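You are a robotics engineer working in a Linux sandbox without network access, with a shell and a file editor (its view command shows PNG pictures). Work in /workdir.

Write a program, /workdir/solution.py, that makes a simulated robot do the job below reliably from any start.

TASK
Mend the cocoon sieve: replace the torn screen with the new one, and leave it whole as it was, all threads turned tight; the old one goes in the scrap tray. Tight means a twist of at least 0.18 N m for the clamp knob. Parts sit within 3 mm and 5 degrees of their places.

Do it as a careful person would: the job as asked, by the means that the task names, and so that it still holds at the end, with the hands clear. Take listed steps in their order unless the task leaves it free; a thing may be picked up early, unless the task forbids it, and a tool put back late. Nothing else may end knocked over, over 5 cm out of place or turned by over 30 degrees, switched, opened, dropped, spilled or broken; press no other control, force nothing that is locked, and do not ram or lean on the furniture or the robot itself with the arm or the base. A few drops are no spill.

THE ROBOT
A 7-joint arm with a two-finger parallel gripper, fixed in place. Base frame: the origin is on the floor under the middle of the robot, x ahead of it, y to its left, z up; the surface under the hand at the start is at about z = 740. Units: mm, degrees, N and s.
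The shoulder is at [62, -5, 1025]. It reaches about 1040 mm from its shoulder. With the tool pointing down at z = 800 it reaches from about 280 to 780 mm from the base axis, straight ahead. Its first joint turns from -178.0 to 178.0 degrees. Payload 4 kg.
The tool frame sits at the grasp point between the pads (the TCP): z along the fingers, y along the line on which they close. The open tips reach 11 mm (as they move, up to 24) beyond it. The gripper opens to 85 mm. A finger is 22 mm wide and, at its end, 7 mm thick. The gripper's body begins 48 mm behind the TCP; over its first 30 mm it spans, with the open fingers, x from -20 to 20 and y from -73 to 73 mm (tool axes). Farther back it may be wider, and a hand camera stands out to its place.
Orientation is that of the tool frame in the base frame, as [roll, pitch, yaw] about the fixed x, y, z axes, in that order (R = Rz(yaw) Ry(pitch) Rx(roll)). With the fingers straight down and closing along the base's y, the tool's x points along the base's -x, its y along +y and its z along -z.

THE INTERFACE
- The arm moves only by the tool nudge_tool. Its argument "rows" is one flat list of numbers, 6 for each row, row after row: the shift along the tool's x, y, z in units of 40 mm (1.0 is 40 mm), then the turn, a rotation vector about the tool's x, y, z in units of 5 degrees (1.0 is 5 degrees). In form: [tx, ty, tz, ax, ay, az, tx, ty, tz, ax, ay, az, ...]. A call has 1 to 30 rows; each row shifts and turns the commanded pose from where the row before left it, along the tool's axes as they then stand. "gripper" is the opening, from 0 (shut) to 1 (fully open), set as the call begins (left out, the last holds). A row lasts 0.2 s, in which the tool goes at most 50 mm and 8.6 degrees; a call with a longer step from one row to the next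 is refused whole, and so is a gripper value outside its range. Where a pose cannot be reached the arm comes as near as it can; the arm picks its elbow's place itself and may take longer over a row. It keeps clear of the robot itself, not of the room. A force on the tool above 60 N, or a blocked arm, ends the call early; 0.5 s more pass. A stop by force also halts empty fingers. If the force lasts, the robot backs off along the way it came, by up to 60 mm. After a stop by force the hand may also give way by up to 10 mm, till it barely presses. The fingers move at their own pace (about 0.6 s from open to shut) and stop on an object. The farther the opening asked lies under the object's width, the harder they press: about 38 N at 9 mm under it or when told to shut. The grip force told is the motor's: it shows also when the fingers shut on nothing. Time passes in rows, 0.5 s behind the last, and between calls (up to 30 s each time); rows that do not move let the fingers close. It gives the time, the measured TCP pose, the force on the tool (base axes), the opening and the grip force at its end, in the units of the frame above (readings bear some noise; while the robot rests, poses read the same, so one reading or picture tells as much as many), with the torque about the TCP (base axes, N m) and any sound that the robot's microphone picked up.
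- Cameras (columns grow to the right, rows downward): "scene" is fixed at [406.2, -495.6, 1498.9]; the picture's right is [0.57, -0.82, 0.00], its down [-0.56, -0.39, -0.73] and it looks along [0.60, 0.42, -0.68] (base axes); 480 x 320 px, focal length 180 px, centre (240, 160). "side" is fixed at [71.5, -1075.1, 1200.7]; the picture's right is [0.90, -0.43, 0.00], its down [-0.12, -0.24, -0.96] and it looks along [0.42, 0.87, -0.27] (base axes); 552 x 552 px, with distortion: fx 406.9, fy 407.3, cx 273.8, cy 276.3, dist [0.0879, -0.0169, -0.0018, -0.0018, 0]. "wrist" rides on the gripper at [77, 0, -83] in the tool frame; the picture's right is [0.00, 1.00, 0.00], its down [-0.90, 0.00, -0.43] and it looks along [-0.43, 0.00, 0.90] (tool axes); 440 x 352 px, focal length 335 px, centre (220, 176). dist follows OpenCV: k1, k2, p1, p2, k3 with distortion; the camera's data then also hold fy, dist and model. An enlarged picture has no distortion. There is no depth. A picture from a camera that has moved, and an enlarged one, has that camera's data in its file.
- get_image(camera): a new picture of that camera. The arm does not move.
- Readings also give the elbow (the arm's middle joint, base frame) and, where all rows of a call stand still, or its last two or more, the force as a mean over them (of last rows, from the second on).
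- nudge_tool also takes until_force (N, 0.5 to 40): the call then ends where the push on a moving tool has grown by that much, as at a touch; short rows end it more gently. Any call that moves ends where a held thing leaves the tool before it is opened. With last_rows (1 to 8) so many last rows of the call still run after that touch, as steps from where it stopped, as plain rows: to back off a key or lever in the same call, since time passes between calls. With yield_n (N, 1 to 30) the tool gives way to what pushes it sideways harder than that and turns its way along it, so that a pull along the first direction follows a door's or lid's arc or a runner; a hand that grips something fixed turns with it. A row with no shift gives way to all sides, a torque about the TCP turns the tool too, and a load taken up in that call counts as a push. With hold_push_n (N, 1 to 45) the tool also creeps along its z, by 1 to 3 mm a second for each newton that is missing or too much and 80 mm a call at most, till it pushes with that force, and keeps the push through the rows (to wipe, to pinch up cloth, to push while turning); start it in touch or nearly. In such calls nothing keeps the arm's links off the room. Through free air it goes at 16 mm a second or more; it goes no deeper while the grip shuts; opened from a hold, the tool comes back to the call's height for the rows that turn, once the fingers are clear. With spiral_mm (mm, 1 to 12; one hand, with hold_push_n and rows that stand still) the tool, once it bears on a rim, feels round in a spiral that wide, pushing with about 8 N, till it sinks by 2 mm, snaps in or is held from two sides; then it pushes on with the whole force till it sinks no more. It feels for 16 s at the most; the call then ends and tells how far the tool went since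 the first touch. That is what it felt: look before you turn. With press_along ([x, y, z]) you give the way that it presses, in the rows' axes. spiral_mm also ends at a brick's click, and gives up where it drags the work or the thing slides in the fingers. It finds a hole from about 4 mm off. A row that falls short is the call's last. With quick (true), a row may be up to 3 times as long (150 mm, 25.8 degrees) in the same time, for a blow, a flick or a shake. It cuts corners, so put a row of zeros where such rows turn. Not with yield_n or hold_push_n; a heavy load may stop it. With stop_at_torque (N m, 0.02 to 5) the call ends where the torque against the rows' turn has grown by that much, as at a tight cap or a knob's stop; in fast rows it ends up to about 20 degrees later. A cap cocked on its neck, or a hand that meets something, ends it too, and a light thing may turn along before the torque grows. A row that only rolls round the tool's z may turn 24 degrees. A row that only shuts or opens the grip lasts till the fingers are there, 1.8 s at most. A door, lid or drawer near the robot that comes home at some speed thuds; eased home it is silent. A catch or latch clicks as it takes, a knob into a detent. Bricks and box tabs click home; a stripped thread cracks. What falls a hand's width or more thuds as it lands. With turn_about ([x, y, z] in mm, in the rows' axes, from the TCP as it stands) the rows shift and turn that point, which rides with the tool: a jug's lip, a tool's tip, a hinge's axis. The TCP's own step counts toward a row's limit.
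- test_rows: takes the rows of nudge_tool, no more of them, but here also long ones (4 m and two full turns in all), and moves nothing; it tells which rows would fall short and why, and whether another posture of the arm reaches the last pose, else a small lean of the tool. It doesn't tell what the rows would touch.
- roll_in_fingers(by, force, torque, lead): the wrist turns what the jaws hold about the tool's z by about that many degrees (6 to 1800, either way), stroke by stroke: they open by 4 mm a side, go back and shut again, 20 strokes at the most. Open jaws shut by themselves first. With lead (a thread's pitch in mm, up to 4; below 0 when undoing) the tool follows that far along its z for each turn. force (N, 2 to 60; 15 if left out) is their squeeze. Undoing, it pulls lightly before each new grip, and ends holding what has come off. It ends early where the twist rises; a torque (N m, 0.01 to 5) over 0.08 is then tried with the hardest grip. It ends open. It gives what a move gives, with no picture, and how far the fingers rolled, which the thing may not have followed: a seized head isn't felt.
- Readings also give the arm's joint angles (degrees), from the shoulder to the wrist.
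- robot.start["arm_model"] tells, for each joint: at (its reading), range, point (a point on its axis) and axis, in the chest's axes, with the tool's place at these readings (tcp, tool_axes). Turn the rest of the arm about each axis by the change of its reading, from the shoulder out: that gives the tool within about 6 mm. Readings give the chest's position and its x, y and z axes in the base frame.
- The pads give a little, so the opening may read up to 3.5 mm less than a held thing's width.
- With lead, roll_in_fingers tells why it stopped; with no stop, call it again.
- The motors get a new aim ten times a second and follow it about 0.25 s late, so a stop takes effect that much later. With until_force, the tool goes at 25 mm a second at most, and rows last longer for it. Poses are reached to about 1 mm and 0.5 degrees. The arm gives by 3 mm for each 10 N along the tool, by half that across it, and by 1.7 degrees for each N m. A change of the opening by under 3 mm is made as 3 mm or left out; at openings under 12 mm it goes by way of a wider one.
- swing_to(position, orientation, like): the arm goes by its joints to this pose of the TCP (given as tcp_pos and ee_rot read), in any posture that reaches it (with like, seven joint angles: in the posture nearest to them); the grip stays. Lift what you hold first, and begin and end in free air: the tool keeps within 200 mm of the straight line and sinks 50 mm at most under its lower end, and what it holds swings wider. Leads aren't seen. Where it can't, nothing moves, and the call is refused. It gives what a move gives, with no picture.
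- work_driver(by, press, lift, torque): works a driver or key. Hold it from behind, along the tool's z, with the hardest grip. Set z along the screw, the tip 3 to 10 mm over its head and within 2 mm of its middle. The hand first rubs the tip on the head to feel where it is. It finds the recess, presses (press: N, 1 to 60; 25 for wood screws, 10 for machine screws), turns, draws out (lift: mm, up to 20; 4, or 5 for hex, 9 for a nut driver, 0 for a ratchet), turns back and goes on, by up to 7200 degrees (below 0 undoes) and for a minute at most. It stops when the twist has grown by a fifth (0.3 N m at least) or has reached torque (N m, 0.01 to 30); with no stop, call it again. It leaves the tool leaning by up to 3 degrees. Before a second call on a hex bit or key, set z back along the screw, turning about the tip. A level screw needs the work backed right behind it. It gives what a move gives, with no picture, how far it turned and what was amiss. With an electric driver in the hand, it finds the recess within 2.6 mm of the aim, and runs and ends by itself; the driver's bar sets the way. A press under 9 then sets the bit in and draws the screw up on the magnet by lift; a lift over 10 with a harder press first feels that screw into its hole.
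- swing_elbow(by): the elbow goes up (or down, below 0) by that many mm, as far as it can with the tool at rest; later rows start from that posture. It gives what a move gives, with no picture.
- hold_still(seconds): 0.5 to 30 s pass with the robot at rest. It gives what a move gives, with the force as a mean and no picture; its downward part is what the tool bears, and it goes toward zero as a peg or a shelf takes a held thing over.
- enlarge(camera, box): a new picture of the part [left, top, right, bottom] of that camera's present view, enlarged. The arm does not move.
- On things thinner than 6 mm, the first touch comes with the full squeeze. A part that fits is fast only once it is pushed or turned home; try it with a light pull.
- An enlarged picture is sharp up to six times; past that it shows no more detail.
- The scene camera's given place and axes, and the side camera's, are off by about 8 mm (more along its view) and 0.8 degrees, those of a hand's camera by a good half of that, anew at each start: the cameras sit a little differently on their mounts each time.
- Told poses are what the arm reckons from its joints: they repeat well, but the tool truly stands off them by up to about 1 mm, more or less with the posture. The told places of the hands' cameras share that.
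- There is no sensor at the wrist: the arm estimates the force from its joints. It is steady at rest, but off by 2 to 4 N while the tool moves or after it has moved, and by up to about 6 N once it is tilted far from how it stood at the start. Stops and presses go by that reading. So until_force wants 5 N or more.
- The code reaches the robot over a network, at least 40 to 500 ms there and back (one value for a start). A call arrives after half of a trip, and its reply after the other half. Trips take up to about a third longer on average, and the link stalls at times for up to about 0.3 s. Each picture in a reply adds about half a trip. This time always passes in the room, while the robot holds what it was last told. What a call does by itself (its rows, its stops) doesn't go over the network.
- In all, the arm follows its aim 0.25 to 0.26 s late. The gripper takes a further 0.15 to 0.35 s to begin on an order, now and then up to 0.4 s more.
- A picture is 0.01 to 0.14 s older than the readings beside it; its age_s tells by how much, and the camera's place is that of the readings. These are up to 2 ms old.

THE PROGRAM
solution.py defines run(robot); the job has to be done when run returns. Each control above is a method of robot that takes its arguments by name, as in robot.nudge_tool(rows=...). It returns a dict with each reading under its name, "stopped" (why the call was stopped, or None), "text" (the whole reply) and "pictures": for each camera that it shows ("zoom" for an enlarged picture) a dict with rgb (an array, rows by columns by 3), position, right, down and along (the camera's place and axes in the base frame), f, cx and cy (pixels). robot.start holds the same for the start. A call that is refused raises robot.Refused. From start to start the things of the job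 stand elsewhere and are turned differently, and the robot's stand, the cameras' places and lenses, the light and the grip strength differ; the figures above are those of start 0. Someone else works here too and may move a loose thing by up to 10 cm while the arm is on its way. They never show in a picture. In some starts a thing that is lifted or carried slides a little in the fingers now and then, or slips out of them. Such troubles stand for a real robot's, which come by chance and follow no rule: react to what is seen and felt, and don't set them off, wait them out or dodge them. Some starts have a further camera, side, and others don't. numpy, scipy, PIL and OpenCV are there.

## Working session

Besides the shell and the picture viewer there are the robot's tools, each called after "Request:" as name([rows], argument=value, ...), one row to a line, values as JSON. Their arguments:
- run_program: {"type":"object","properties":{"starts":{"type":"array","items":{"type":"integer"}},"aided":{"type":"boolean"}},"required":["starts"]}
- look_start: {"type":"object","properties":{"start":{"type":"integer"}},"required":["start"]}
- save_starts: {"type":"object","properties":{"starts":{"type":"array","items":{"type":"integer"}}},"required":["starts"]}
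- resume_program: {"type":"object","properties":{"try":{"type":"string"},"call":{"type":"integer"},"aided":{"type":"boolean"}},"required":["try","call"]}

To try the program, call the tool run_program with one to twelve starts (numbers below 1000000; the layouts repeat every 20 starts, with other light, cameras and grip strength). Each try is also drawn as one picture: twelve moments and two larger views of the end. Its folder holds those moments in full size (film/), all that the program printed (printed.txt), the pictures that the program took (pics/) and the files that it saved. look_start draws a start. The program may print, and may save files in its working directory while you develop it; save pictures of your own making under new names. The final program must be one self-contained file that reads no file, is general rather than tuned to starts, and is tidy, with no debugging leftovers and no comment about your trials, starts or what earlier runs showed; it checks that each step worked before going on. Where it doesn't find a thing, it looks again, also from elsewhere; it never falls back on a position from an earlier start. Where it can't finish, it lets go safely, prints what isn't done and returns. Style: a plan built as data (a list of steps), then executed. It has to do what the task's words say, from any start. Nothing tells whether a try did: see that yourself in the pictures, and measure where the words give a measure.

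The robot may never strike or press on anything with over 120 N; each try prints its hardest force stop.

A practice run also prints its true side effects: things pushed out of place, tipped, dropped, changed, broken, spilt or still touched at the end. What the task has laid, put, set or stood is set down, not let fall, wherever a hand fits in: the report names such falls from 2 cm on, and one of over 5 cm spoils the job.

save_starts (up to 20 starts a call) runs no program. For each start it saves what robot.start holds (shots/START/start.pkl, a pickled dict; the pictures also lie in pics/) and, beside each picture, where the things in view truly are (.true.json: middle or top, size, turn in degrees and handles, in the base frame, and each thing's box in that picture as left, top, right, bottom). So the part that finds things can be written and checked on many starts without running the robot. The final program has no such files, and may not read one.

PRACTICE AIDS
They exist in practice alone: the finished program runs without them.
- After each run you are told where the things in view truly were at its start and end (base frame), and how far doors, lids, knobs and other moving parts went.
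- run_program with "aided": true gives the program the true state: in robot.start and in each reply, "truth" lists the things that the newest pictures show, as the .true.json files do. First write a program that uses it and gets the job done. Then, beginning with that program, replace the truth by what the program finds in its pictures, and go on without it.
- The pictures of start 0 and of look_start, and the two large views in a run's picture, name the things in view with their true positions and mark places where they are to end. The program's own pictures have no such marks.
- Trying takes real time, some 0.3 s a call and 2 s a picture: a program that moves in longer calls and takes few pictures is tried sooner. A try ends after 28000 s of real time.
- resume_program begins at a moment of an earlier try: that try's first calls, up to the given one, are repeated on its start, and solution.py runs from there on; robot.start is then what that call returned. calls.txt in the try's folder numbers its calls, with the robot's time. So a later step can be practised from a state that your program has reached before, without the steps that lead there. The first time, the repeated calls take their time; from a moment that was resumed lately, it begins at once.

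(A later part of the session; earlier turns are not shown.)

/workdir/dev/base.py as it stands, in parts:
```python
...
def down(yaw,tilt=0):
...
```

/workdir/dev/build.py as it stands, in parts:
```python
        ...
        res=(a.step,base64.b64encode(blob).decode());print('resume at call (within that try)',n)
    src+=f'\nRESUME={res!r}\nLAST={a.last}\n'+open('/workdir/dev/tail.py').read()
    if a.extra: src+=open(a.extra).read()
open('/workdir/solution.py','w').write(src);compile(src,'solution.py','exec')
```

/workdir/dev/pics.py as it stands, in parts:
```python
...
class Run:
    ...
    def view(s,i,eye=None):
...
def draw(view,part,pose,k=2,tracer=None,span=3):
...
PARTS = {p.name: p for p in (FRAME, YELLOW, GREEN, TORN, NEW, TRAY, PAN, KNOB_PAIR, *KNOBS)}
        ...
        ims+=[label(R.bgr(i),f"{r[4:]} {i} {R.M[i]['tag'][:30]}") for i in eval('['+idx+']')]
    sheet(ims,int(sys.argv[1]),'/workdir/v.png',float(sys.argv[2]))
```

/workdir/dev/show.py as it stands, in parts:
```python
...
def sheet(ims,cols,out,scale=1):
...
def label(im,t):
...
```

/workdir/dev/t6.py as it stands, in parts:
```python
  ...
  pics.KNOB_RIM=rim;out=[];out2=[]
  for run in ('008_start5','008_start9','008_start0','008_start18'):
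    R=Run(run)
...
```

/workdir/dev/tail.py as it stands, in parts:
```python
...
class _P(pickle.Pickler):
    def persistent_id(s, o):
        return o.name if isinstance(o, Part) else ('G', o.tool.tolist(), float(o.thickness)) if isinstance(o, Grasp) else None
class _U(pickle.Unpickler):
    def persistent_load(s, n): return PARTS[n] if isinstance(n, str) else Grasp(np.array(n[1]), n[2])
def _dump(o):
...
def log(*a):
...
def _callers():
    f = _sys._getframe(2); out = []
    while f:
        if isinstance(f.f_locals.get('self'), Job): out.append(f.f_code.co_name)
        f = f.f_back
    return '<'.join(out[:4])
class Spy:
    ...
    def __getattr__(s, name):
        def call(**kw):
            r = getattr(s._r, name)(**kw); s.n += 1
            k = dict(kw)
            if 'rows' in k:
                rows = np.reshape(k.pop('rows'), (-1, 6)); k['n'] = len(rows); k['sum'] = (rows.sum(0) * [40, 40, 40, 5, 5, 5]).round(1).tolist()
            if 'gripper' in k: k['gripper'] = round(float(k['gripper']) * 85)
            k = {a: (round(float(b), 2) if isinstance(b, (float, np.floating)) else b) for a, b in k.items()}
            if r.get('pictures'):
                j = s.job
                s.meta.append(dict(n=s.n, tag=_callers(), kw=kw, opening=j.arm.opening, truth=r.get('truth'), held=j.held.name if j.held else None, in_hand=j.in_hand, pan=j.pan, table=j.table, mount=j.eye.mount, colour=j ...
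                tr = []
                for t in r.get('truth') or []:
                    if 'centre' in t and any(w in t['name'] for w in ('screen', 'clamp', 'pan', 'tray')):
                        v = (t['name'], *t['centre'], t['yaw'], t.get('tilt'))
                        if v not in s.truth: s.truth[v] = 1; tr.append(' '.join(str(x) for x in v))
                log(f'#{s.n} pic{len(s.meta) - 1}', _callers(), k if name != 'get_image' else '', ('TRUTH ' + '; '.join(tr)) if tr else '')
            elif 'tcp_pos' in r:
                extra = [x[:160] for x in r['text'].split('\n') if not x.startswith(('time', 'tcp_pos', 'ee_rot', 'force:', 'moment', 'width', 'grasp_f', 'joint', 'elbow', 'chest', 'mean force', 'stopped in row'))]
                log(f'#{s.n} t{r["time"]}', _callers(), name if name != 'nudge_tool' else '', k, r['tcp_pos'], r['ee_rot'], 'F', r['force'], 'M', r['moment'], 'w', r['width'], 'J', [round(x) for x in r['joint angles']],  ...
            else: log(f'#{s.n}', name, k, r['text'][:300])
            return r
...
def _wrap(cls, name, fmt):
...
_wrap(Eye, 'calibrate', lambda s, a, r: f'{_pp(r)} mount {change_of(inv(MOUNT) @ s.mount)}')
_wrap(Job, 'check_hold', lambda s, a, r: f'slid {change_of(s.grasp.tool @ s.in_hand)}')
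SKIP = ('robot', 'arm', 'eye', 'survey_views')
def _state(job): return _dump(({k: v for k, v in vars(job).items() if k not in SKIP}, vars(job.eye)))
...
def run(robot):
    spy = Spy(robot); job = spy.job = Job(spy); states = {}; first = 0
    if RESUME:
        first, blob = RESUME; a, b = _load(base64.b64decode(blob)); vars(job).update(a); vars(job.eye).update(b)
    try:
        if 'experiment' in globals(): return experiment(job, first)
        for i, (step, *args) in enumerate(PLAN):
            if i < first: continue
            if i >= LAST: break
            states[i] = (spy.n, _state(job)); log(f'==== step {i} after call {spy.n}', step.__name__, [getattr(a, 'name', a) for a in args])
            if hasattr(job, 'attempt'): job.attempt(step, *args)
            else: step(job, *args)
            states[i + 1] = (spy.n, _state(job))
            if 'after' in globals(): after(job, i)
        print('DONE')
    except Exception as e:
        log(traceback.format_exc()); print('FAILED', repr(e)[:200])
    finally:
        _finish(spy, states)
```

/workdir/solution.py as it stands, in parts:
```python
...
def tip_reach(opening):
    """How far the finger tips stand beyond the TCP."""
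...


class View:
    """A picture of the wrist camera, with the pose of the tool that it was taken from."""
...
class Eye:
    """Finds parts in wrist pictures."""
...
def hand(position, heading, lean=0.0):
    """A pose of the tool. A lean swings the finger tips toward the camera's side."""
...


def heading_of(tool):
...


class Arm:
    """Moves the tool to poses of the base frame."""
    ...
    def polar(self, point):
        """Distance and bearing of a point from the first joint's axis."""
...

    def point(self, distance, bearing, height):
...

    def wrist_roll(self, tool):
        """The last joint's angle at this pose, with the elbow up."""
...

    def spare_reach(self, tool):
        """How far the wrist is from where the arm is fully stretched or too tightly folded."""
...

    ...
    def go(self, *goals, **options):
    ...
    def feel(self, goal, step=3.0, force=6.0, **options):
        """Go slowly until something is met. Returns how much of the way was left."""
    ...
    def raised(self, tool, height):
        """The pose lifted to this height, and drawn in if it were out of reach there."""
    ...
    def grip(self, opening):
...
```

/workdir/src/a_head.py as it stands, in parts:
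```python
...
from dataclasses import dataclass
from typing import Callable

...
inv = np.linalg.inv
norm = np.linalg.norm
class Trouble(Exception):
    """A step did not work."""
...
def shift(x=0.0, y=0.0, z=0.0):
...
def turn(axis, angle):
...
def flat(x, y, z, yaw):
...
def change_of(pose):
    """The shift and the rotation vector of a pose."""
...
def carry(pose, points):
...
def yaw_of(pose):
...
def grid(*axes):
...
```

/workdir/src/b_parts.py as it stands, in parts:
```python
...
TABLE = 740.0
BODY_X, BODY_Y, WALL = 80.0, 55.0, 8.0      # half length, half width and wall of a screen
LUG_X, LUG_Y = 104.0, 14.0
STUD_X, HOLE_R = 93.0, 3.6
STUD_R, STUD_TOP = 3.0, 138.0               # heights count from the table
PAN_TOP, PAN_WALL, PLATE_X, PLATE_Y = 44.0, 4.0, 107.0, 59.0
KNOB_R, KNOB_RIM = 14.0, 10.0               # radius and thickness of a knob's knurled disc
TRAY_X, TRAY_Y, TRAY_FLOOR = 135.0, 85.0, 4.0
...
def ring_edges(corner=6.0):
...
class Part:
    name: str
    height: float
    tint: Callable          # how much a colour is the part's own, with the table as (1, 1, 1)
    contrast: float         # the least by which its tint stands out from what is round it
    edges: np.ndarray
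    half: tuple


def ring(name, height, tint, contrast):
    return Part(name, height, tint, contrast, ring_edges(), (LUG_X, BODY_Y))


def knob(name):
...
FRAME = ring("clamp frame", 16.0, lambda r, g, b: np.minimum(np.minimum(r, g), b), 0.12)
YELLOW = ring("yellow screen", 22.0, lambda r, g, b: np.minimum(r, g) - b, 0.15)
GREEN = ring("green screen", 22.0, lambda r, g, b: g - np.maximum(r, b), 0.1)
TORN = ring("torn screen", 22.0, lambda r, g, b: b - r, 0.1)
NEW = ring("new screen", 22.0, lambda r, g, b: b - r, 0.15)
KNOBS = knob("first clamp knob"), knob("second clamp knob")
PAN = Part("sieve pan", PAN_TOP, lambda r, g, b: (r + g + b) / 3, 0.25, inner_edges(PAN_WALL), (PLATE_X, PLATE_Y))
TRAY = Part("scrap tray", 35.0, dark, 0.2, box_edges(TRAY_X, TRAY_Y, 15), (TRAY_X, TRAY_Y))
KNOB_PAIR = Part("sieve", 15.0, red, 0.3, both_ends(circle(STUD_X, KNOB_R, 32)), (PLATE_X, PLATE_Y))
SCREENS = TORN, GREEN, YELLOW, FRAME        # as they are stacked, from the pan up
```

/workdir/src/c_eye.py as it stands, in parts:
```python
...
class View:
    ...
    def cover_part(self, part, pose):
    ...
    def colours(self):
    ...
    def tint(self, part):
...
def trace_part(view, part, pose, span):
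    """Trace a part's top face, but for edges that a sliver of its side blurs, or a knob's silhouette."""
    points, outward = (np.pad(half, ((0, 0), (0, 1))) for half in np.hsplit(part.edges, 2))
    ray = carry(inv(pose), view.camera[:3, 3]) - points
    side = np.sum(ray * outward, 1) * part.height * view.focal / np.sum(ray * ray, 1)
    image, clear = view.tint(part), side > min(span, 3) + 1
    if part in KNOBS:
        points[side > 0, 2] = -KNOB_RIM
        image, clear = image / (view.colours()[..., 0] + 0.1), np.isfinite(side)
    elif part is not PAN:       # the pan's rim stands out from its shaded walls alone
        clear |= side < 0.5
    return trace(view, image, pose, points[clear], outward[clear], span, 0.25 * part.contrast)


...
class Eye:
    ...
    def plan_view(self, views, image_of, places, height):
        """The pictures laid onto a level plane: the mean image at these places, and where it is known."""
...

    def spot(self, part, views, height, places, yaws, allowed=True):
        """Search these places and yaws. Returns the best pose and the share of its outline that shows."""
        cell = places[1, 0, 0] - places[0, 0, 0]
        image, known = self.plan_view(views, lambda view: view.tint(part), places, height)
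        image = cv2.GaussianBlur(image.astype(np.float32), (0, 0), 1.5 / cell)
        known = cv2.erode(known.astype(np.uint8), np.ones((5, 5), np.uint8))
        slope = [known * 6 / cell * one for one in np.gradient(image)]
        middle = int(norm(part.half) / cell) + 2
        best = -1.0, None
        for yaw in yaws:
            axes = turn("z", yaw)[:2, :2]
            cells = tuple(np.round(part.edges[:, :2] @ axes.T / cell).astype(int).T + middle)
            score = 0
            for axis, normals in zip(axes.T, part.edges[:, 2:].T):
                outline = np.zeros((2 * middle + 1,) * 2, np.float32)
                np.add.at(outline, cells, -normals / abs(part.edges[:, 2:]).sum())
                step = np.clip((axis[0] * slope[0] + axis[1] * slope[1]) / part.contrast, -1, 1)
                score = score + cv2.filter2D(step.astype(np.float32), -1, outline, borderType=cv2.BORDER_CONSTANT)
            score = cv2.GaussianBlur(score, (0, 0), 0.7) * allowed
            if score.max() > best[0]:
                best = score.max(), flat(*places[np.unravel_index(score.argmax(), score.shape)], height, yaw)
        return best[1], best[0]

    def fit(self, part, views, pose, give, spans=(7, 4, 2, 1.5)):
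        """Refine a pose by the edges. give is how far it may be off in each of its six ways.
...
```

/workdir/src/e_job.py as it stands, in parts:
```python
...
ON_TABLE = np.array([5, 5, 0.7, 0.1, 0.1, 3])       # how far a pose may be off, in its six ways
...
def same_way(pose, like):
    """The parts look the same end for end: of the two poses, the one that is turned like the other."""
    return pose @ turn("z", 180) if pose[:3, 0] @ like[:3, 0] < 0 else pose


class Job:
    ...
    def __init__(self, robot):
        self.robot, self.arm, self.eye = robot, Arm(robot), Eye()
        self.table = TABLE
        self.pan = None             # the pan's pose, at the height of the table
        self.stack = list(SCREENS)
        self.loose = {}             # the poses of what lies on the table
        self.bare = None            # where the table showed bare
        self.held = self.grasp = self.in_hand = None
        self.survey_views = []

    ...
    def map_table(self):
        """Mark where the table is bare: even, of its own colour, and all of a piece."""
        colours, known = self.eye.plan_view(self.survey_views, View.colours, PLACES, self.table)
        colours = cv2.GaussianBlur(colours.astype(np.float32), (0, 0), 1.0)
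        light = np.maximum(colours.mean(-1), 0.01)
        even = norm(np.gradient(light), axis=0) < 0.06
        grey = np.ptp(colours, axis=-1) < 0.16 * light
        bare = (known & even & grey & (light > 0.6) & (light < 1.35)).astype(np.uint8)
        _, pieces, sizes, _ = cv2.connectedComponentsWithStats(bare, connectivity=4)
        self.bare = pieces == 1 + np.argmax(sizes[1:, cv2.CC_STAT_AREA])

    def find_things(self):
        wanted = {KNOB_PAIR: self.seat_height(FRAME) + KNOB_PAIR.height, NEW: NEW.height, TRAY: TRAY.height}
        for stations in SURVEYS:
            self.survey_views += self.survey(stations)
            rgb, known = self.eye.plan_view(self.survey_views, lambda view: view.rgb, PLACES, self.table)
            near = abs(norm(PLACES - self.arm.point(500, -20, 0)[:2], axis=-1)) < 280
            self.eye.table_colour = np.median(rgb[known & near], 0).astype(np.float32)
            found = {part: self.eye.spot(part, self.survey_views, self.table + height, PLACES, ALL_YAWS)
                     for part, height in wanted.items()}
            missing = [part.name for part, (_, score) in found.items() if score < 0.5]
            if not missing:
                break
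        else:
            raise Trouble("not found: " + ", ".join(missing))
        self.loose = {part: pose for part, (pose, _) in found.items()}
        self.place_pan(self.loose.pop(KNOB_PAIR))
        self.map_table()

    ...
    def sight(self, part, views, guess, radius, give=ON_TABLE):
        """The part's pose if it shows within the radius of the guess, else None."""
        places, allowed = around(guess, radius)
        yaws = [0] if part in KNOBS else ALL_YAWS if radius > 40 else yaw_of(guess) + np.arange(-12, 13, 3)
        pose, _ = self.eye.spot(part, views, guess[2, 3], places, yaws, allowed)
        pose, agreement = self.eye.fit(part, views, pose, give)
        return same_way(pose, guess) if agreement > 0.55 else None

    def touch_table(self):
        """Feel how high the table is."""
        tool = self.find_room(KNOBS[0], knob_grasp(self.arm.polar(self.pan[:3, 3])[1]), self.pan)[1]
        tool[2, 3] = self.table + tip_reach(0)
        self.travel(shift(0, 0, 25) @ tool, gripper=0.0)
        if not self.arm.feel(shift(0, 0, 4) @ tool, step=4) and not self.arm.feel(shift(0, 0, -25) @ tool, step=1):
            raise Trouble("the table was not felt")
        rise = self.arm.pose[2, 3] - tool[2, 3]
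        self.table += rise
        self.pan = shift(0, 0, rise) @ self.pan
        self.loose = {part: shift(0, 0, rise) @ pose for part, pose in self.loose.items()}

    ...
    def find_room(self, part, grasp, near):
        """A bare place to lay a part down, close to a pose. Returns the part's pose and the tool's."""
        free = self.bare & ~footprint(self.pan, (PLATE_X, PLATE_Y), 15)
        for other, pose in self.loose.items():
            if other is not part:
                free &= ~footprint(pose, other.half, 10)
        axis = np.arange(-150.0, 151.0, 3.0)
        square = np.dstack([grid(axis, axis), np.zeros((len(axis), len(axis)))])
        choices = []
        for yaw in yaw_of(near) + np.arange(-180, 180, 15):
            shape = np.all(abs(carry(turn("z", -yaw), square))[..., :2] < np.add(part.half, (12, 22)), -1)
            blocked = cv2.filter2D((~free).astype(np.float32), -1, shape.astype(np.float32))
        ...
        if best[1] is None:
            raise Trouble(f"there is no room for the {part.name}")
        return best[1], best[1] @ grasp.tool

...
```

```bash
cd /workdir; python3 - <<'E'
s=open('src/b_parts.py').read()
s=s.replace("14.0, 10.0  ","14.0, 9.0   ").replace("93.0, 3.6","93.0, 3.75").replace("STUD_R, STUD_TOP = 3.0, 138.0               #","STUD_TOP = 138.0                            #")
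open('src/b_parts.py','w').write(s)

s=open('src/c_eye.py').read()
a=s.index('    def spot'); b=s.index('    def fit')
s=s[:a]+'''    def spot(self, part, views, height, places, yaws, penalty=0.0):
        """Search these places and yaws. Returns the best pose and the share of its outline that shows."""
        cell = places[1, 0, 0] - places[0, 0, 0]
        image, known = self.plan_view(views, lambda view: view.tint(part), places, height)
        image = cv2.GaussianBlur(image.astype(np.float32), (0, 0), 1.5 / cell)
        known = cv2.erode(known.astype(np.uint8), np.ones((5, 5), np.uint8))
        slope = [known * 6 / cell * one for one in np.gradient(image)]
        middle = int(norm(part.half) / cell) + 2
        best = -np.inf, None, 0.0
        for yaw in yaws:
            axes = turn("z", yaw)[:2, :2]
            cells = tuple(np.round(part.edges[:, :2] @ axes.T / cell).astype(int).T + middle)
            score = 0
            for axis, normals in zip(axes.T, part.edges[:, 2:].T):
                outline = np.zeros((2 * middle + 1,) * 2, np.float32)
                np.add.at(outline, cells, -normals / abs(part.edges[:, 2:]).sum())
                step = np.clip((axis[0] * slope[0] + axis[1] * slope[1]) / part.contrast, -1, 1)
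                score = score + cv2.filter2D(step.astype(np.float32), -1, outline, borderType=cv2.BORDER_CONSTANT)
            score = cv2.GaussianBlur(score, (0, 0), 0.7)
            merit = score - penalty
            if merit.max() > best[0]:
                at = np.unravel_index(merit.argmax(), merit.shape)
                best = merit[at], flat(*places[at], height, yaw), score[at]
        return best[1:]

'''+s[b:]
s=s.replace("""    if part in KNOBS:
        points[side > 0, 2] = -KNOB_RIM
        image, clear = image / (view.colours()[..., 0] + 0.1), np.isfinite(side)
""","""    if part in KNOBS:
        points[side > 0, 2] = -KNOB_RIM
        image, clear = image / (view.colours()[..., 0] + 0.1), np.isfinite(side)
    elif part is TRAY:
        clear = side < 0.5
""")
open('src/c_eye.py','w').write(s)
E
cd dev; cat > t7.py <<'E'
from pics import *
ims=[]
for run,tr in (('008_start0',(626,6,-99)),('008_start9',(710,148,-86)),('008_start18',(686,3,-106))):
    R=Run(run)
    for i in (0,5,43,44):
        v=R.view(i,R.view(20).eye);m=R.M[i]
        if m['held']: v.cover_part(PARTS[m['held']],v.tool@m['in_hand'])
        p0=flat(tr[0],tr[1],775,tr[2])
        p,q=v.eye.fit(TRAY,[v],p0,ON_TABLE)
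        print(run,i,change_of(inv(p0)@p),round(q,2))
        ims.append(label(draw(v,TRAY,p,1,span=3),f'{run} {i} {q:.2f}'))
sheet(ims,4,'/workdir/v.png')
E
python3 t7.py
```

```text
008_start0 0 [ 1.81 -2.87 -2.18  0.03  0.11  0.05] 0.7
008_start0 5 [ 0.64  0.77  2.25 -0.07  0.05  0.63] 0.86
008_start0 43 [-0.   -1.12 -0.01 -0.    0.   -0.07] 0.0
008_start0 44 [-0.   -1.24 -0.01 -0.    0.   -0.04] 0.0
008_start9 0 [ 0.53 -0.01  0.    0.   -0.   -0.59] 0.0
008_start9 5 [-2.93 -0.42 -0.14  0.01  0.02 -0.35] 0.87
008_start9 43 [-0.   -0.56  0.   -0.   -0.   -0.44] 0.0
008_start9 44 [-0.   -0.2   0.   -0.   -0.   -0.44] 0.0
008_start18 0 [-1.12  0.01 -0.01  0.    0.   -0.31] 0.0
008_start18 5 [-0.    0.73 -5.   -0.01 -0.05  0.14] 1.0
008_start18 43 [-0.    0.72 -0.    0.    0.    0.02] 0.0
008_start18 44 [-0.    1.02 -0.01  0.    0.    0.02] 0.0
```

View /workdir/v.png

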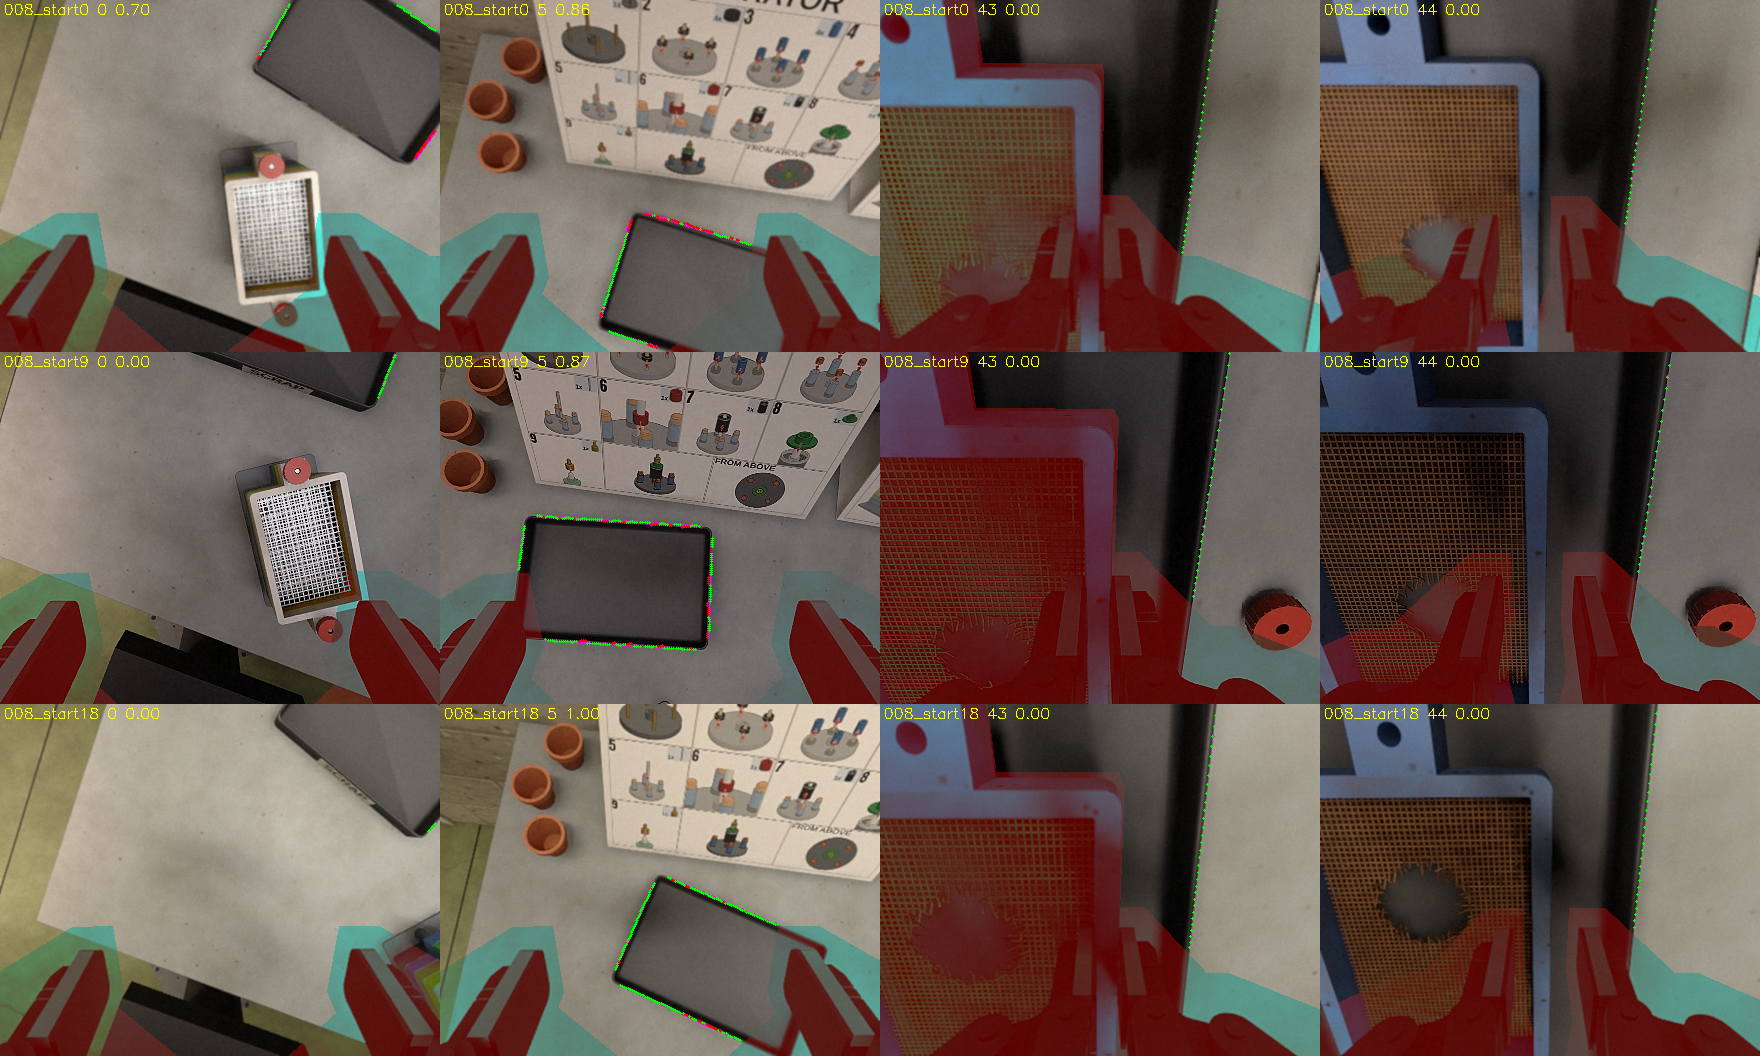

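```bash
cd /workdir; cp src/e_job.py dev/e_job_old.txt; cat > src/e_grasp.py <<'E'
# ---------------------------------------------------------------- grasps

@dataclass(frozen=True, eq=False)
class Grasp:
    tool: np.ndarray        # the tool's pose in the part's frame
    thickness: float
    lean: float = 0.0

    @property
    def opening(self):
        return self.thickness + 16


def grasp_at(x, y, depth, heading, thickness, lean):
    """A pinch whose finger tips reach this deep under the top face, at x and y."""
    reach, slant = tip_reach(thickness), np.radians(lean)
    tips = hand([x, y, 11 * np.sin(slant) - depth], heading, lean)
    return Grasp(tips @ shift(0, 0, -reach), thickness, lean)


def wall_grasps(lean=0.0, along=18.0):
    """Pinches of a long wall. The camera then sees the nearer lug."""
    return [grasp_at(end * along, side * (BODY_Y - WALL / 2), 13.0, 90 - 90 * end, WALL, lean)
            for end in (1, -1) for side in (1, -1)]


def lug_grasps(lean):
    """Pinches of a lug and the short wall behind it."""
    thickness = LUG_X - BODY_X + WALL
    return [grasp_at(end * (LUG_X - thickness / 2), side * 8 * np.sin(np.radians(lean)), 13.5, side * 90, thickness, lean)
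            for end in (1, -1) for side in (1, -1)]


def knob_grasp(heading, lean=0.0):
    return grasp_at(0, 0, 12.0, heading, 2 * KNOB_R, lean)


def grasps_of(part, leans=(0,)):
    if part in KNOBS:
        return [knob_grasp(heading, lean) for heading in range(0, 360, 30) for lean in leans]
    return [grasp for lean in leans for grasp in wall_grasps(lean) + (lug_grasps(lean) if lean else [])]


@cache
def hand_points(opening):
    """Points all over the outside of the gripper, its camera and the wrist, in the tool's frame."""
    gap = opening / 2
    boxes = [(-11, 11, gap + 8, 0, 24), (-16, 16, gap + 26, -25, 0), (-20, 20, gap + 34, -60, -25),
             (-46, 46, 46, -190, -65), (-50, 50, 50, -350, -230), (55, 105, 25, -115, -60)]
    return np.vstack([grid(np.linspace(back, front, 3), np.linspace(-side, side, 5), np.linspace(top, end, 4))
                      .reshape(-1, 3) for back, front, side, top, end in boxes])


E
cat > src/f_bench.py <<'E'
# ---------------------------------------------------------------- the bench

PLACES = grid(np.arange(150.0, 1150.0, 3.0), np.arange(-900.0, 600.0, 3.0))
ALL_YAWS = np.arange(0.0, 180.0, 3.0)
# distance, bearing and lean of the tool for a look over the whole table, and for a second one
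SURVEYS = ([(400, 22, 16), (400, -18, 16), (400, -58, 16), (640, -48, 35), (640, -20, 35), (640, 8, 35)],
           [(660, 25, 42), (700, -8, 48), (700, -38, 48), (560, -68, 32), (520, -35, 24), (500, 2, 22), (430, 42, 20)])
# how far a pose may be off, in its six ways
LEVEL = np.array([5, 5, 0.15, 0.02, 0.02, 3])
UNSURE = np.array([6, 6, 6, 0.5, 0.5, 3])
CLEAR = 205.0           # height over the table at which the hand and its load pass over everything


def footprint(pose, half, margin):
    local = carry(inv(pose), np.dstack([PLACES, np.zeros(PLACES.shape[:2])]))
    return (abs(local[..., 0]) < half[0] + margin) & (abs(local[..., 1]) < half[1] + margin)


def distances(places, pose):
    return norm(places - pose[:2, 3], axis=-1)


def same_way(pose, like):
    """The parts look the same end for end: of the two poses, the one that is turned like the other."""
    return pose @ turn("z", 180) if pose[:3, 0] @ like[:3, 0] < 0 else pose


class Bench:
    """What is known of the table and the things on it, and the looks that keep it true."""

    def __init__(self, robot):
        self.robot, self.arm, self.eye = robot, Arm(robot), Eye()
        self.table = TABLE
        self.pan = None                             # the pan's pose, at the height of the table
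        self.fitted = [*SCREENS, *KNOBS]            # what is on the studs
        self.loose = {NEW: None, TRAY: None}        # the poses of everything else
        self.bare = None                            # where the table showed bare
        self.held = self.grasp = self.in_hand = None

    @property
    def top(self):
        """The uppermost layer of the sieve."""
        return max([PAN, *(part for part in self.fitted if part not in KNOBS)], key=seat_height)

    def seat(self, part):
        """A part's pose in the finished sieve."""
        along = STUD_X * (1 - 2 * KNOBS.index(part)) if part in KNOBS else 0
        return self.pan @ shift(along, 0, seat_height(part))

    def place_of(self, part):
        return self.loose[part] if part in self.loose else self.seat(part)

    def note(self, part, pose):
        if part in self.loose:
            self.loose[part] = flat(*pose[:3, 3], yaw_of(pose))
        else:
            self.pan = same_way(flat(*pose[:2, 3], self.table, yaw_of(pose)), np.eye(4) if self.pan is None else self.pan)

    def travel(self, goal, **options):
        self.arm.travel(self.arm.raised(goal, 0), self.table + CLEAR, **options)

    def look(self):
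        return View(self.eye, self.robot.get_image(camera="wrist")["pictures"]["wrist"], self.arm.opening)

    def sight(self, part, views, guess, radius=20, give=LEVEL):
        """The part's pose if it shows within the radius of the guess, else None."""
        axis = np.arange(-radius - norm(part.half) - 8, radius + norm(part.half) + 8, 2.0)
        places = grid(guess[0, 3] + axis, guess[1, 3] + axis)
        yaws = yaw_of(guess) + (np.zeros(1) if part in KNOBS else np.arange(-12, 13, 3))
        pose, _ = self.eye.spot(part, views, guess[2, 3], places, yaws, 1.0 * (distances(places, guess) > radius))
        pose, agreement = self.eye.fit(part, views, pose, give * [1, 1, 1, 1, 1, part not in KNOBS])
        return pose if agreement > 0.55 else None

    def locate(self, part):
        """See from here just where a part is."""
        view = self.look()
        if self.held:
            view.cover_part(self.held, view.tool @ self.in_hand)
        pose = self.sight(part, [view], self.place_of(part))
        if pose is None:
            raise Trouble(f"the {part.name} is not where it should be")
        self.note(part, pose)
        return self.place_of(part)

    # ---- the whole table

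    def sweep(self, stations):
        if abs(self.arm.polar(self.arm.pose[:3, 3])[1] - stations[0][1]) > 45:
            stations = stations[2::-1] + stations[:2:-1]
        views = []
        for distance, bearing, lean in stations:
            self.travel(hand(self.arm.point(distance, bearing, self.table + 410), bearing, lean), gripper=1.0)
            views.append(self.look())
        return views

    def survey(self):
        """Look over the table and find everything, each thing nearest to where it last was."""
        mark = KNOB_PAIR if set(KNOBS) <= set(self.fitted) else self.top
        views = []
        for stations in SURVEYS:
            views += self.sweep(stations)
            if self.bare is None:
                rgb, known = self.eye.plan_view(views, lambda view: view.rgb, PLACES, self.table)
                middle = distances(PLACES, shift(*self.arm.point(500, -20, 0))) < 280
                self.eye.table_colour = np.median(rgb[known & middle], 0).astype(np.float32)
            found, missing = {}, []
            for part, last in {mark: self.pan, **self.loose}.items():
                penalty = 0.0 if last is None else distances(PLACES, last) / 1000
                for other, pose in found.items():
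                    if other.half == part.half or part in KNOBS and other is mark:
                        penalty = penalty + footprint(pose, other.half, 0)
                height = self.table + (seat_height(mark) if part is mark else part.height)
                pose, score = self.eye.spot(part, views, height, PLACES, [0] if part in KNOBS else ALL_YAWS, penalty)
                if score < part.least_score:
                    missing.append(part.name)
                else:
                    found[part] = pose if last is None else same_way(pose, last)
            if not missing:
                break
        for part, pose in found.items():
            self.note(part, pose)
        self.map_table(views)
        if missing:
            raise Trouble("not found: " + ", ".join(missing))

    def map_table(self, views):
        """Mark where the table is bare: even, of its own colour, and all of a piece."""
        colours, known = self.eye.plan_view(views, View.colours, PLACES, self.table)
        colours = cv2.GaussianBlur(colours.astype(np.float32), (0, 0), 1.0)
        light = np.maximum(colours.mean(-1), 0.01)
        even = norm(np.gradient(light), axis=0) < 0.06
        grey = np.ptp(colours, axis=-1) < 0.16 * light
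        bare = (known & even & grey & (light > 0.6) & (light < 1.35)).astype(np.uint8)
        _, pieces, sizes, _ = cv2.connectedComponentsWithStats(bare, connectivity=4)
        self.bare = pieces == 1 + np.argmax(sizes[1:, cv2.CC_STAT_AREA])

    def touch_table(self):
        """Feel how high the table is."""
        grasp = knob_grasp(self.arm.polar(self.pan[:3, 3])[1] - yaw_of(self.pan))
        tool = self.find_room(KNOBS[0], grasp, self.pan) @ grasp.tool
        tool[2, 3] = self.table + tip_reach(0)
        self.travel(shift(0, 0, 40) @ tool, gripper=0.0)
        if self.arm.feel(shift(0, 0, 4) @ tool, step=4) or not self.arm.feel(shift(0, 0, -6) @ tool, step=1):
            raise Trouble("the table was not felt at its height")
        rise = shift(0, 0, self.arm.pose[2, 3] - tool[2, 3])
        self.table += rise[2, 3]
        self.pan = rise @ self.pan
        self.loose = {part: rise @ pose for part, pose in self.loose.items()}

    def calibrate(self):
        """Look at the sieve from all round to learn how the camera sits on the hand."""
        views, poses = [], []
        top = self.seat(FRAME)
        bearing = self.arm.polar(top[:3, 3])[1]
        for roll, aside, height in ((-135, 50, 155), (-135, -50, 110), (-45, -50, 155), (-45, 50, 110),
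                                    (45, 50, 155), (45, -50, 110), (135, -50, 155), (135, 50, 110)):
            self.travel(hand(top[:3, 3] + [0, 0, height], bearing + roll) @ shift(0.4 * height - 55, aside), gripper=1.0)
            view = self.look()
            if (pose := self.sight(FRAME, [view], top, 30, UNSURE)) is not None:
                views.append(view)
                poses.append(pose)
        if len(views) < 6:
            raise Trouble("the clamp frame does not show from enough sides")
        self.note(FRAME, self.eye.calibrate(views, poses, top[2, 3]))

    # ---- choosing

    def strain(self, tool, opening, *handled):
        """How awkward a pose of the hand is; infinite if it is out of reach or would hit something not handled."""
        spare, roll = self.arm.spare_reach(tool), abs(self.arm.wrist_roll(tool))
        if spare < 8 or roll > 165:
            return np.inf
        points = carry(tool, hand_points(opening))
        for part, pose in {KNOB_PAIR: self.seat(KNOB_PAIR), **self.loose}.items():
            if part not in handled and np.all(abs(carry(inv(pose), points)[:, :2]) < np.add(part.half, 10), 1)[
                    points[:, 2] < pose[2, 3] + 10].any():
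                return np.inf
        return max(0, 90 - spare) + max(0, roll - 80) / 2

    def free_table(self, part):
        """Where a part may lie: bare table that nothing else has taken up since."""
        free = self.bare.copy()
        for other, pose in {KNOB_PAIR: self.pan, **self.loose}.items():
            if other is not part:
                free &= ~footprint(pose, other.half, 15)
        return free

    def find_room(self, part, grasp, near):
        """A bare place close to a pose, where the part can be laid down in this grasp and picked up again."""
        taken = (~self.free_table(part)).astype(np.float32)
        square = np.dstack([grid(*[np.arange(-150.0, 151.0, 3.0)] * 2), np.zeros((101, 101))])
        choices = []
        for swing in np.arange(-180, 180, 15):
            yaw = yaw_of(near) + swing
            shape = np.all(abs(carry(turn("z", -yaw), square))[..., :2] < np.add(part.half, (12, 22)), -1)
            places = PLACES[::5, ::5][cv2.filter2D(taken, -1, shape.astype(np.float32))[::5, ::5] < 0.5]
            choices += [(way + abs(swing), *place, yaw) for way, place in zip(distances(places, near), places)]
        best = np.inf, None
        for cost, x, y, yaw in sorted(choices):
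            if cost > best[0]:
                break
            pose = flat(x, y, self.table + part.height, yaw)
            cost += 3 * self.strain(pose @ grasp.tool, grasp.opening, part)
            if grasp.lean and cost < best[0]:
                cost += 3 * max(self.strain(pose @ one.tool, one.opening, part) for one in self.easiest(part, pose, 2))
            if cost < best[0]:
                best = cost, pose
        if best[1] is None:
            raise Trouble(f"there is no room for the {part.name}")
        return best[1]

    def easiest(self, part, pose, count):
        return sorted(grasps_of(part), key=lambda one: self.strain(pose @ one.tool, one.opening, part))[:count]


E
cat > src/g_job.py <<'E'
# ---------------------------------------------------------------- the job

PITCH, THREAD, STROKE = 1.0, 7.0, 320.0     # a knob's pitch and the length that it runs on its stud; one turn of the wrist
KNOB_OPENING = 40.0
TIGHT = 0.3                                 # N m
LEANS = 0, 20, 40, 55, 65
TRIES = 4


class Job(Bench):
    """The steps of the repair. Each takes up the work from wherever a mishap left it."""

    # ---- gripping and letting go

    def best_grasp(self, part, grasps, *poses):
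        """Of these grasps, the easiest one at all of these poses; None if none will do."""
        handled = (part, KNOB_PAIR) if part in self.fitted else (part, TRAY)
        costs = [grasp.lean + sum(self.strain(pose @ grasp.tool, grasp.opening, *handled,
                                              *[KNOB_PAIR][:norm(pose[:2, 3] - self.pan[:2, 3]) < 100])
                                  for pose in poses) for grasp in grasps]
        return grasps[np.argmin(costs)] if min(costs) < np.inf else None

    def close_on(self, tool, grasp, part):
        """From above a part, reach down and grip it."""
        self.arm.go(shift(0, 0, 20) @ tool, step=25)
        if self.arm.feel(tool) > 3:
            raise Trouble(f"the fingers met something on the way to the {part.name}")
        if abs(self.arm.grip(0) - grasp.thickness) > 4:
            raise Trouble(f"the fingers missed the {part.name}")

    def take(self, part, grasp):
        """Go to a part, see where it is and grip it."""
        if grasp is None:
            raise Trouble(f"the {part.name} is out of reach")
        self.travel(shift(0, 0, 70) @ self.place_of(part) @ grasp.tool, gripper=grasp.opening / 85)
        pose = self.locate(part)
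        self.close_on(pose @ grasp.tool, grasp, part)
        self.held, self.grasp, self.in_hand = part, grasp, inv(self.arm.pose) @ pose
        self.in_hand[1, 3] = inv(grasp.tool)[1, 3]
        self.in_hand[:3, :3] = grasp.tool[:3, :3].T

    def lift(self, height):
        part = self.held
        if self.arm.feel(shift(0, 0, height) @ self.arm.pose, step=5, force=8):
            raise Trouble(f"the {part.name} does not lift")
        if part in self.fitted:
            self.fitted.remove(part)
        self.loose.pop(part, None)

    def check_hold(self):
        """See how the held part sits in the fingers. Returns how far it has slid up or down."""
        part, view = self.held, self.look()
        give = np.array([4, 0.3, 0.1, 0, 0, 0] if part in KNOBS else [4, 0.3, 3, 0.02, 0.1, 0.1])
        pose, agreement = self.eye.fit(part, [view], view.tool @ self.in_hand, give, (16, 8, 4, 2, 1.5))
        self.in_hand = inv(view.tool) @ pose
        return agreement

    def let_go(self):
        self.arm.grip(self.grasp.opening)
        self.held = None
        self.arm.go(shift(0, 0, 30) @ self.arm.pose, step=15)

    def set_down(self, pose):
        """Lower the held part to this pose, till what is under it takes its weight."""
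        part, tool = self.held, pose @ inv(self.grasp.tool @ self.in_hand) @ self.grasp.tool
        self.travel(shift(0, 0, 45) @ tool)
        if self.arm.feel(shift(0, 0, 3) @ tool, step=5) > 8:
            raise Trouble(f"something is in the way of the {part.name}")
        self.arm.feel(shift(0, 0, -1.5) @ tool, step=1, force=5)
        self.loose[part] = pose
        self.let_go()
        self.travel(shift(0, 0, 70) @ tool)
        self.locate(part)

    def park(self):
        self.set_down(self.find_room(self.held, self.grasp, self.arm.pose @ self.in_hand))

    def fetch(self, part):
        """Bring a part that lies too far off to where the upright hand can take it."""
        pose = self.loose[part]
        if max(self.strain(pose @ one.tool, one.opening, part, TRAY) for one in self.easiest(part, pose, 2)) > 75:
            self.take(part, self.best_grasp(part, grasps_of(part, LEANS[1:]), pose))
            self.lift(30)
            self.park()

    def pick_up(self, part, *goals):
        """Take a part from the table, in a grasp that will also do at its goal."""
        self.fetch(part)
        self.take(part, self.best_grasp(part, grasps_of(part), self.loose[part], *goals))
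        self.lift(30)

    # ---- the sieve as a whole

    def slide_sieve(self, way):
        """Draw the closed sieve along the table."""
        poses = [shift(*share * way) @ self.seat(FRAME) for share in (0, 1)]
        before = self.pan[:3, 3]
        self.take(FRAME, self.best_grasp(FRAME, wall_grasps(), *poses))
        self.held = None
        try:
            self.arm.go(shift(*way) @ self.arm.pose, step=5, until_force=25)
        finally:
            self.note(FRAME, self.arm.pose @ self.in_hand)
            self.let_go()
        self.travel(shift(0, 0, 40) @ self.arm.pose)
        self.locate(FRAME)
        self.drawn = self.drawn + self.pan[:3, 3] - before

    def draw_in(self):
        """Draw the sieve nearer if the hand cannot stand upright over both knobs."""
        inward = self.arm.point(-1, self.arm.polar(self.pan[:3, 3])[1], 0) - self.arm.point(0, 0, 0)
        length = next(length for length in range(0, 500, 10) if all(
            self.arm.spare_reach(shift(*length * inward) @ self.seat(knob) @ knob_grasp(0).tool) > 40 for knob in KNOBS))
        if length:
            self.slide_sieve(length * inward)

    def push_back(self):
        if norm(self.drawn) > 15:
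            self.slide_sieve(-self.drawn)

    # ---- knobs

    def over_knob(self, knob, roll):
        """The tool's pose that grips a knob which is screwed home, with the wrist rolled so far."""
        seat = self.seat(knob)
        return seat @ knob_grasp(self.arm.polar(seat[:3, 3])[1] + roll - yaw_of(seat)).tool

    def gauge(self, knob, roll):
        """See a knob on its stud from two sides. Returns the tool's pose that grips it, and its height over its seat."""
        views, seat = [], self.seat(knob)
        for one in (roll - 180 * np.sign(roll), roll):
            self.travel(shift(0, 0, 54) @ self.over_knob(knob, one), gripper=(2 * KNOB_R + 16) / 85)
            views.append(self.look())
        first = self.sight(knob, views[-1:], shift(0, 0, THREAD / 2) @ seat, give=LEVEL * [1, 1, 10, 0, 0, 0])
        pose, agreement = self.eye.fit(knob, views, seat if first is None else first, np.array([5, 5, 5, 0, 0, 0]), (14, 7, 3, 1.5))
        if agreement < 0.5:
            raise Trouble(f"the {knob.name} is not where it should be")
        offset = pose[:3, 3] - seat[:3, 3]
        return shift(*offset) @ self.over_knob(knob, roll), offset[2]

    def spin(self, angle, **options):
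        """Turn the gripped knob stroke by stroke, following its thread. Returns why it stopped early, if it did."""
        count = int(np.ceil(abs(angle) / STROKE))
        for stroke in range(count):
            if stroke:
                self.arm.grip(KNOB_OPENING)
                self.arm.roll(-angle / count)
                self.arm.grip(0)
            if stopped := self.arm.roll(angle / count, PITCH * angle / count / 360, **options):
                return stopped
        return None

    def unscrew(self, knob):
        """Undo a knob till it is seen to have run off its thread, and lay it on the table."""
        if knob in self.loose:
            return
        self.grasp = knob_grasp(0)
        for _ in range(TRIES):
            tool, rise = self.gauge(knob, -STROKE / 2)
            self.close_on(tool, self.grasp, knob)
            if rise > THREAD - 1:
                break
            self.spin(-360 * (THREAD - rise) / PITCH)
            self.let_go()
        else:
            raise Trouble(f"the {knob.name} does not unscrew")
        self.arm.roll(-STROKE, -PITCH * STROKE / 360)
        self.held, self.in_hand = knob, inv(self.grasp.tool)
        self.lift(15)
        self.park()

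    def screw_on(self, knob):
        if knob not in self.fitted:
            self.pick_up(knob)
            top, tool = self.seat(FRAME), self.over_knob(knob, STROKE / 2)
            self.travel(hand(top[:3, 3] + [0, 0, 115], heading_of(tool)) @ shift(-8))
            self.locate(FRAME)
            self.check_hold()
            tool = self.over_knob(knob, STROKE / 2) @ inv(self.in_hand @ self.grasp.tool)
            self.slip_on(tool, STUD_TOP - seat_height(FRAME), THREAD)
            self.fitted.append(knob)
            self.held = None
            self.spin(2 * STROKE)
            self.let_go()

    # ---- screens

    def slip_on(self, tool, tips, rest=0.0):
        """Lower the held part over the studs. It meets their tips and comes to rest so far above the tool's pose."""
        self.travel(shift(0, 0, tips + 12) @ tool)
        for height in (8, 5, 2.5):
            self.arm.go(shift(0, 0, tips + height) @ tool)
        if self.arm.feel(shift(0, 0, max(tips - 8, rest - 1)) @ tool, step=1.5, force=6) > 3:
            raise Trouble(f"the {self.held.name} does not go over the studs")
        if self.arm.feel(shift(0, 0, rest - 1.5) @ tool, step=4, force=8) > 4:
            raise Trouble(f"the {self.held.name} sticks on the studs")

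    def take_off(self, part):
        self.take(part, self.best_grasp(part, wall_grasps(), self.seat(part)))
        self.lift(STUD_TOP + part.height - seat_height(part) + 8)

    def remove(self, part):
        """Lift the frame or a screen off the studs and lay it on the table."""
        if part in self.fitted:
            self.take_off(part)
            self.park()

    def scrap(self, part):
        """Lay a screen in the scrap tray."""
        def places():
            return [self.loose[TRAY] @ flat(0, 0, TRAY_FLOOR + part.height - TRAY.height, end) for end in (0, 180)]

        if part in self.fitted:
            self.take_off(part)
        else:
            self.pick_up(part)
        grasp = self.grasp
        end = int(np.argmin([self.strain(pose @ grasp.tool, grasp.opening, TRAY) for pose in places()]))
        self.travel(shift(0, 0, CLEAR - 35) @ places()[end] @ grasp.tool @ shift(60))
        self.locate(TRAY)
        self.set_down(places()[end] @ shift(0, -6 * np.sign(grasp.tool[1, 3])))

    def put_on(self, part):
        """Lower a screen or the frame over the studs onto the sieve."""
        if part not in self.fitted:
            self.pick_up(part, self.seat(part))
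            beside = shift(5, 125 * np.sign(self.in_hand[1, 3]))
            self.travel(self.arm.raised(self.seat(part) @ self.grasp.tool @ beside, self.table + CLEAR))
            self.check_hold()
            self.locate(self.top)
            self.slip_on(self.seat(part) @ inv(self.in_hand), STUD_TOP + part.height - seat_height(part))
            self.fitted.append(part)
            self.let_go()
        self.travel(shift(0, 0, 70) @ self.seat(part) @ self.grasp.tool)
        self.locate(part)


PLAN = [
    (Job.survey,), (Job.touch_table,), (Job.calibrate,), (Job.draw_in,), (Job.fetch, NEW),
    (Job.unscrew, KNOBS[0]), (Job.unscrew, KNOBS[1]),
    (Job.remove, FRAME), (Job.remove, YELLOW), (Job.remove, GREEN), (Job.scrap, TORN),
    (Job.put_on, NEW), (Job.put_on, GREEN), (Job.put_on, YELLOW), (Job.put_on, FRAME),
    (Job.screw_on, KNOBS[0]), (Job.screw_on, KNOBS[1]), (Job.push_back,),
]
E
rm src/e_job.py
python3 - <<'E'
s=open('/workdir/src/b_parts.py').read()
s=s.replace("""    half: tuple
""","""    half: tuple
    least_score: float = 0.5    # the share of its outline that has to show in a look over the table
""")
s=s.replace("""def ring(name, height, tint, contrast):
    return Part(name, height, tint, contrast, ring_edges(), (LUG_X, BODY_Y))""","""def ring(name, height, tint, contrast):
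    return Part(name, height, tint, contrast, ring_edges(), (LUG_X, BODY_Y), 0.4)""")
s=s.replace("""from the pan up

""","""from the pan up


def seat_height(part):
    \"\"\"Height over the table of a part's top face in the finished sieve.\"\"\"
    count = {PAN: 0, NEW: 1, TORN: 1, GREEN: 2, YELLOW: 3}.get(part, 4)
    return PAN_TOP + sum(one.height for one in SCREENS[:count]) + part.height * (part in (*KNOBS, KNOB_PAIR))

""")
open('/workdir/src/b_parts.py','w').write(s)
s=open('/workdir/src/a_head.py').read()
s=s.replace("from typing","from functools import cache\nfrom typing");open('/workdir/src/a_head.py','w').write(s)
s=open('/workdir/src/f_bench.py').read()
s=s.replace("""        self.held = self.grasp""","""        self.drawn = np.zeros(3)                    # how far the sieve has been drawn from its place
        self.held = self.grasp""");open('/workdir/src/f_bench.py','w').write(s)
s=open('/workdir/dev/tail.py').read()
s=s.replace("float(o.thickness))","float(o.thickness), float(o.lean))").replace("Grasp(np.array(n[1]), n[2])","Grasp(np.array(n[1]), *n[2:])")
s=s.replace("stack=[p.name for p in j.stack]","stack=[p.name for p in j.fitted]")
s=s.replace("""    spy = Spy(robot); job""","""    if 'arm_model' not in robot.start: robot.start['arm_model'] = ARM_MODEL
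    spy = Spy(robot); job""")
s=s.replace("""f'slid {change_of(s.grasp.tool @ s.in_hand)}'""","""f'slid {change_of(s.grasp.tool @ s.in_hand)}' if s.held else ''""")
s=s.replace("SKIP = (","""_wrap(Job, 'gauge', lambda s, a, r: f'rise {r[1]:.2f}')
_wrap(Job, 'best_grasp', lambda s, a, r: r and f'{r.tool[:3, 3]} lean {r.lean}')
_go = Arm.try_go
def _tg(self, *goals, **k):
    r = _go(self, *goals, **k); e = self.pose[:3, 3] - goals[-1][:3, 3]
    if 'slip_on' in _callers2(): log('      err', e, change_of(self.pose @ inv(goals[-1]))[3:])
    return r
def _callers2():
    f = _sys._getframe(1); out = []
    while f: out.append(f.f_code.co_name); f = f.f_back
    return out
Arm.try_go = _tg
SKIP = (""")
s=s.replace("if isinstance(f.f_locals.get('self'), Job): out","if isinstance(f.f_locals.get('self'), Job) and f.f_code.co_name not in ('g', 'attempt'): out")
open('/workdir/dev/tail.py','w').write(s)
s=open('/workdir/dev/build.py').read()
s=s.replace("""    src+=f'\\nRESUME""","""    am=pickle.load(open('/workdir/shots/0/start.pkl','rb'))['arm_model']
    import numpy as np; src+='\\nARM_MODEL='+repr({k:np.asarray(v).tolist() for k,v in am.items()})
    src+=f'\\nRESUME""")
open('/workdir/dev/build.py','w').write(s)
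E
python3 dev/build.py; grep -n ARM_MODEL= solution.py | cut -c1-300
```

```text
1012:ARM_MODEL={'at': [27.5, 14.64, -15.68, 83.35, 3.95, 82.57, 136.8], 'range': [[-175.0, 175.0], [-126.0, 126.0], [-175.0, 175.0], [2.0, 145.0], [-175.0, 175.0], [-117.0, 117.0], [-175.0, 175.0]], 'point': [[60.0, 0.0, -128.4], [62.5, -4.8, 0.0], [112.6, 14.1, 203.6], [155.4, 43.3, 407.5], [301.8,
```

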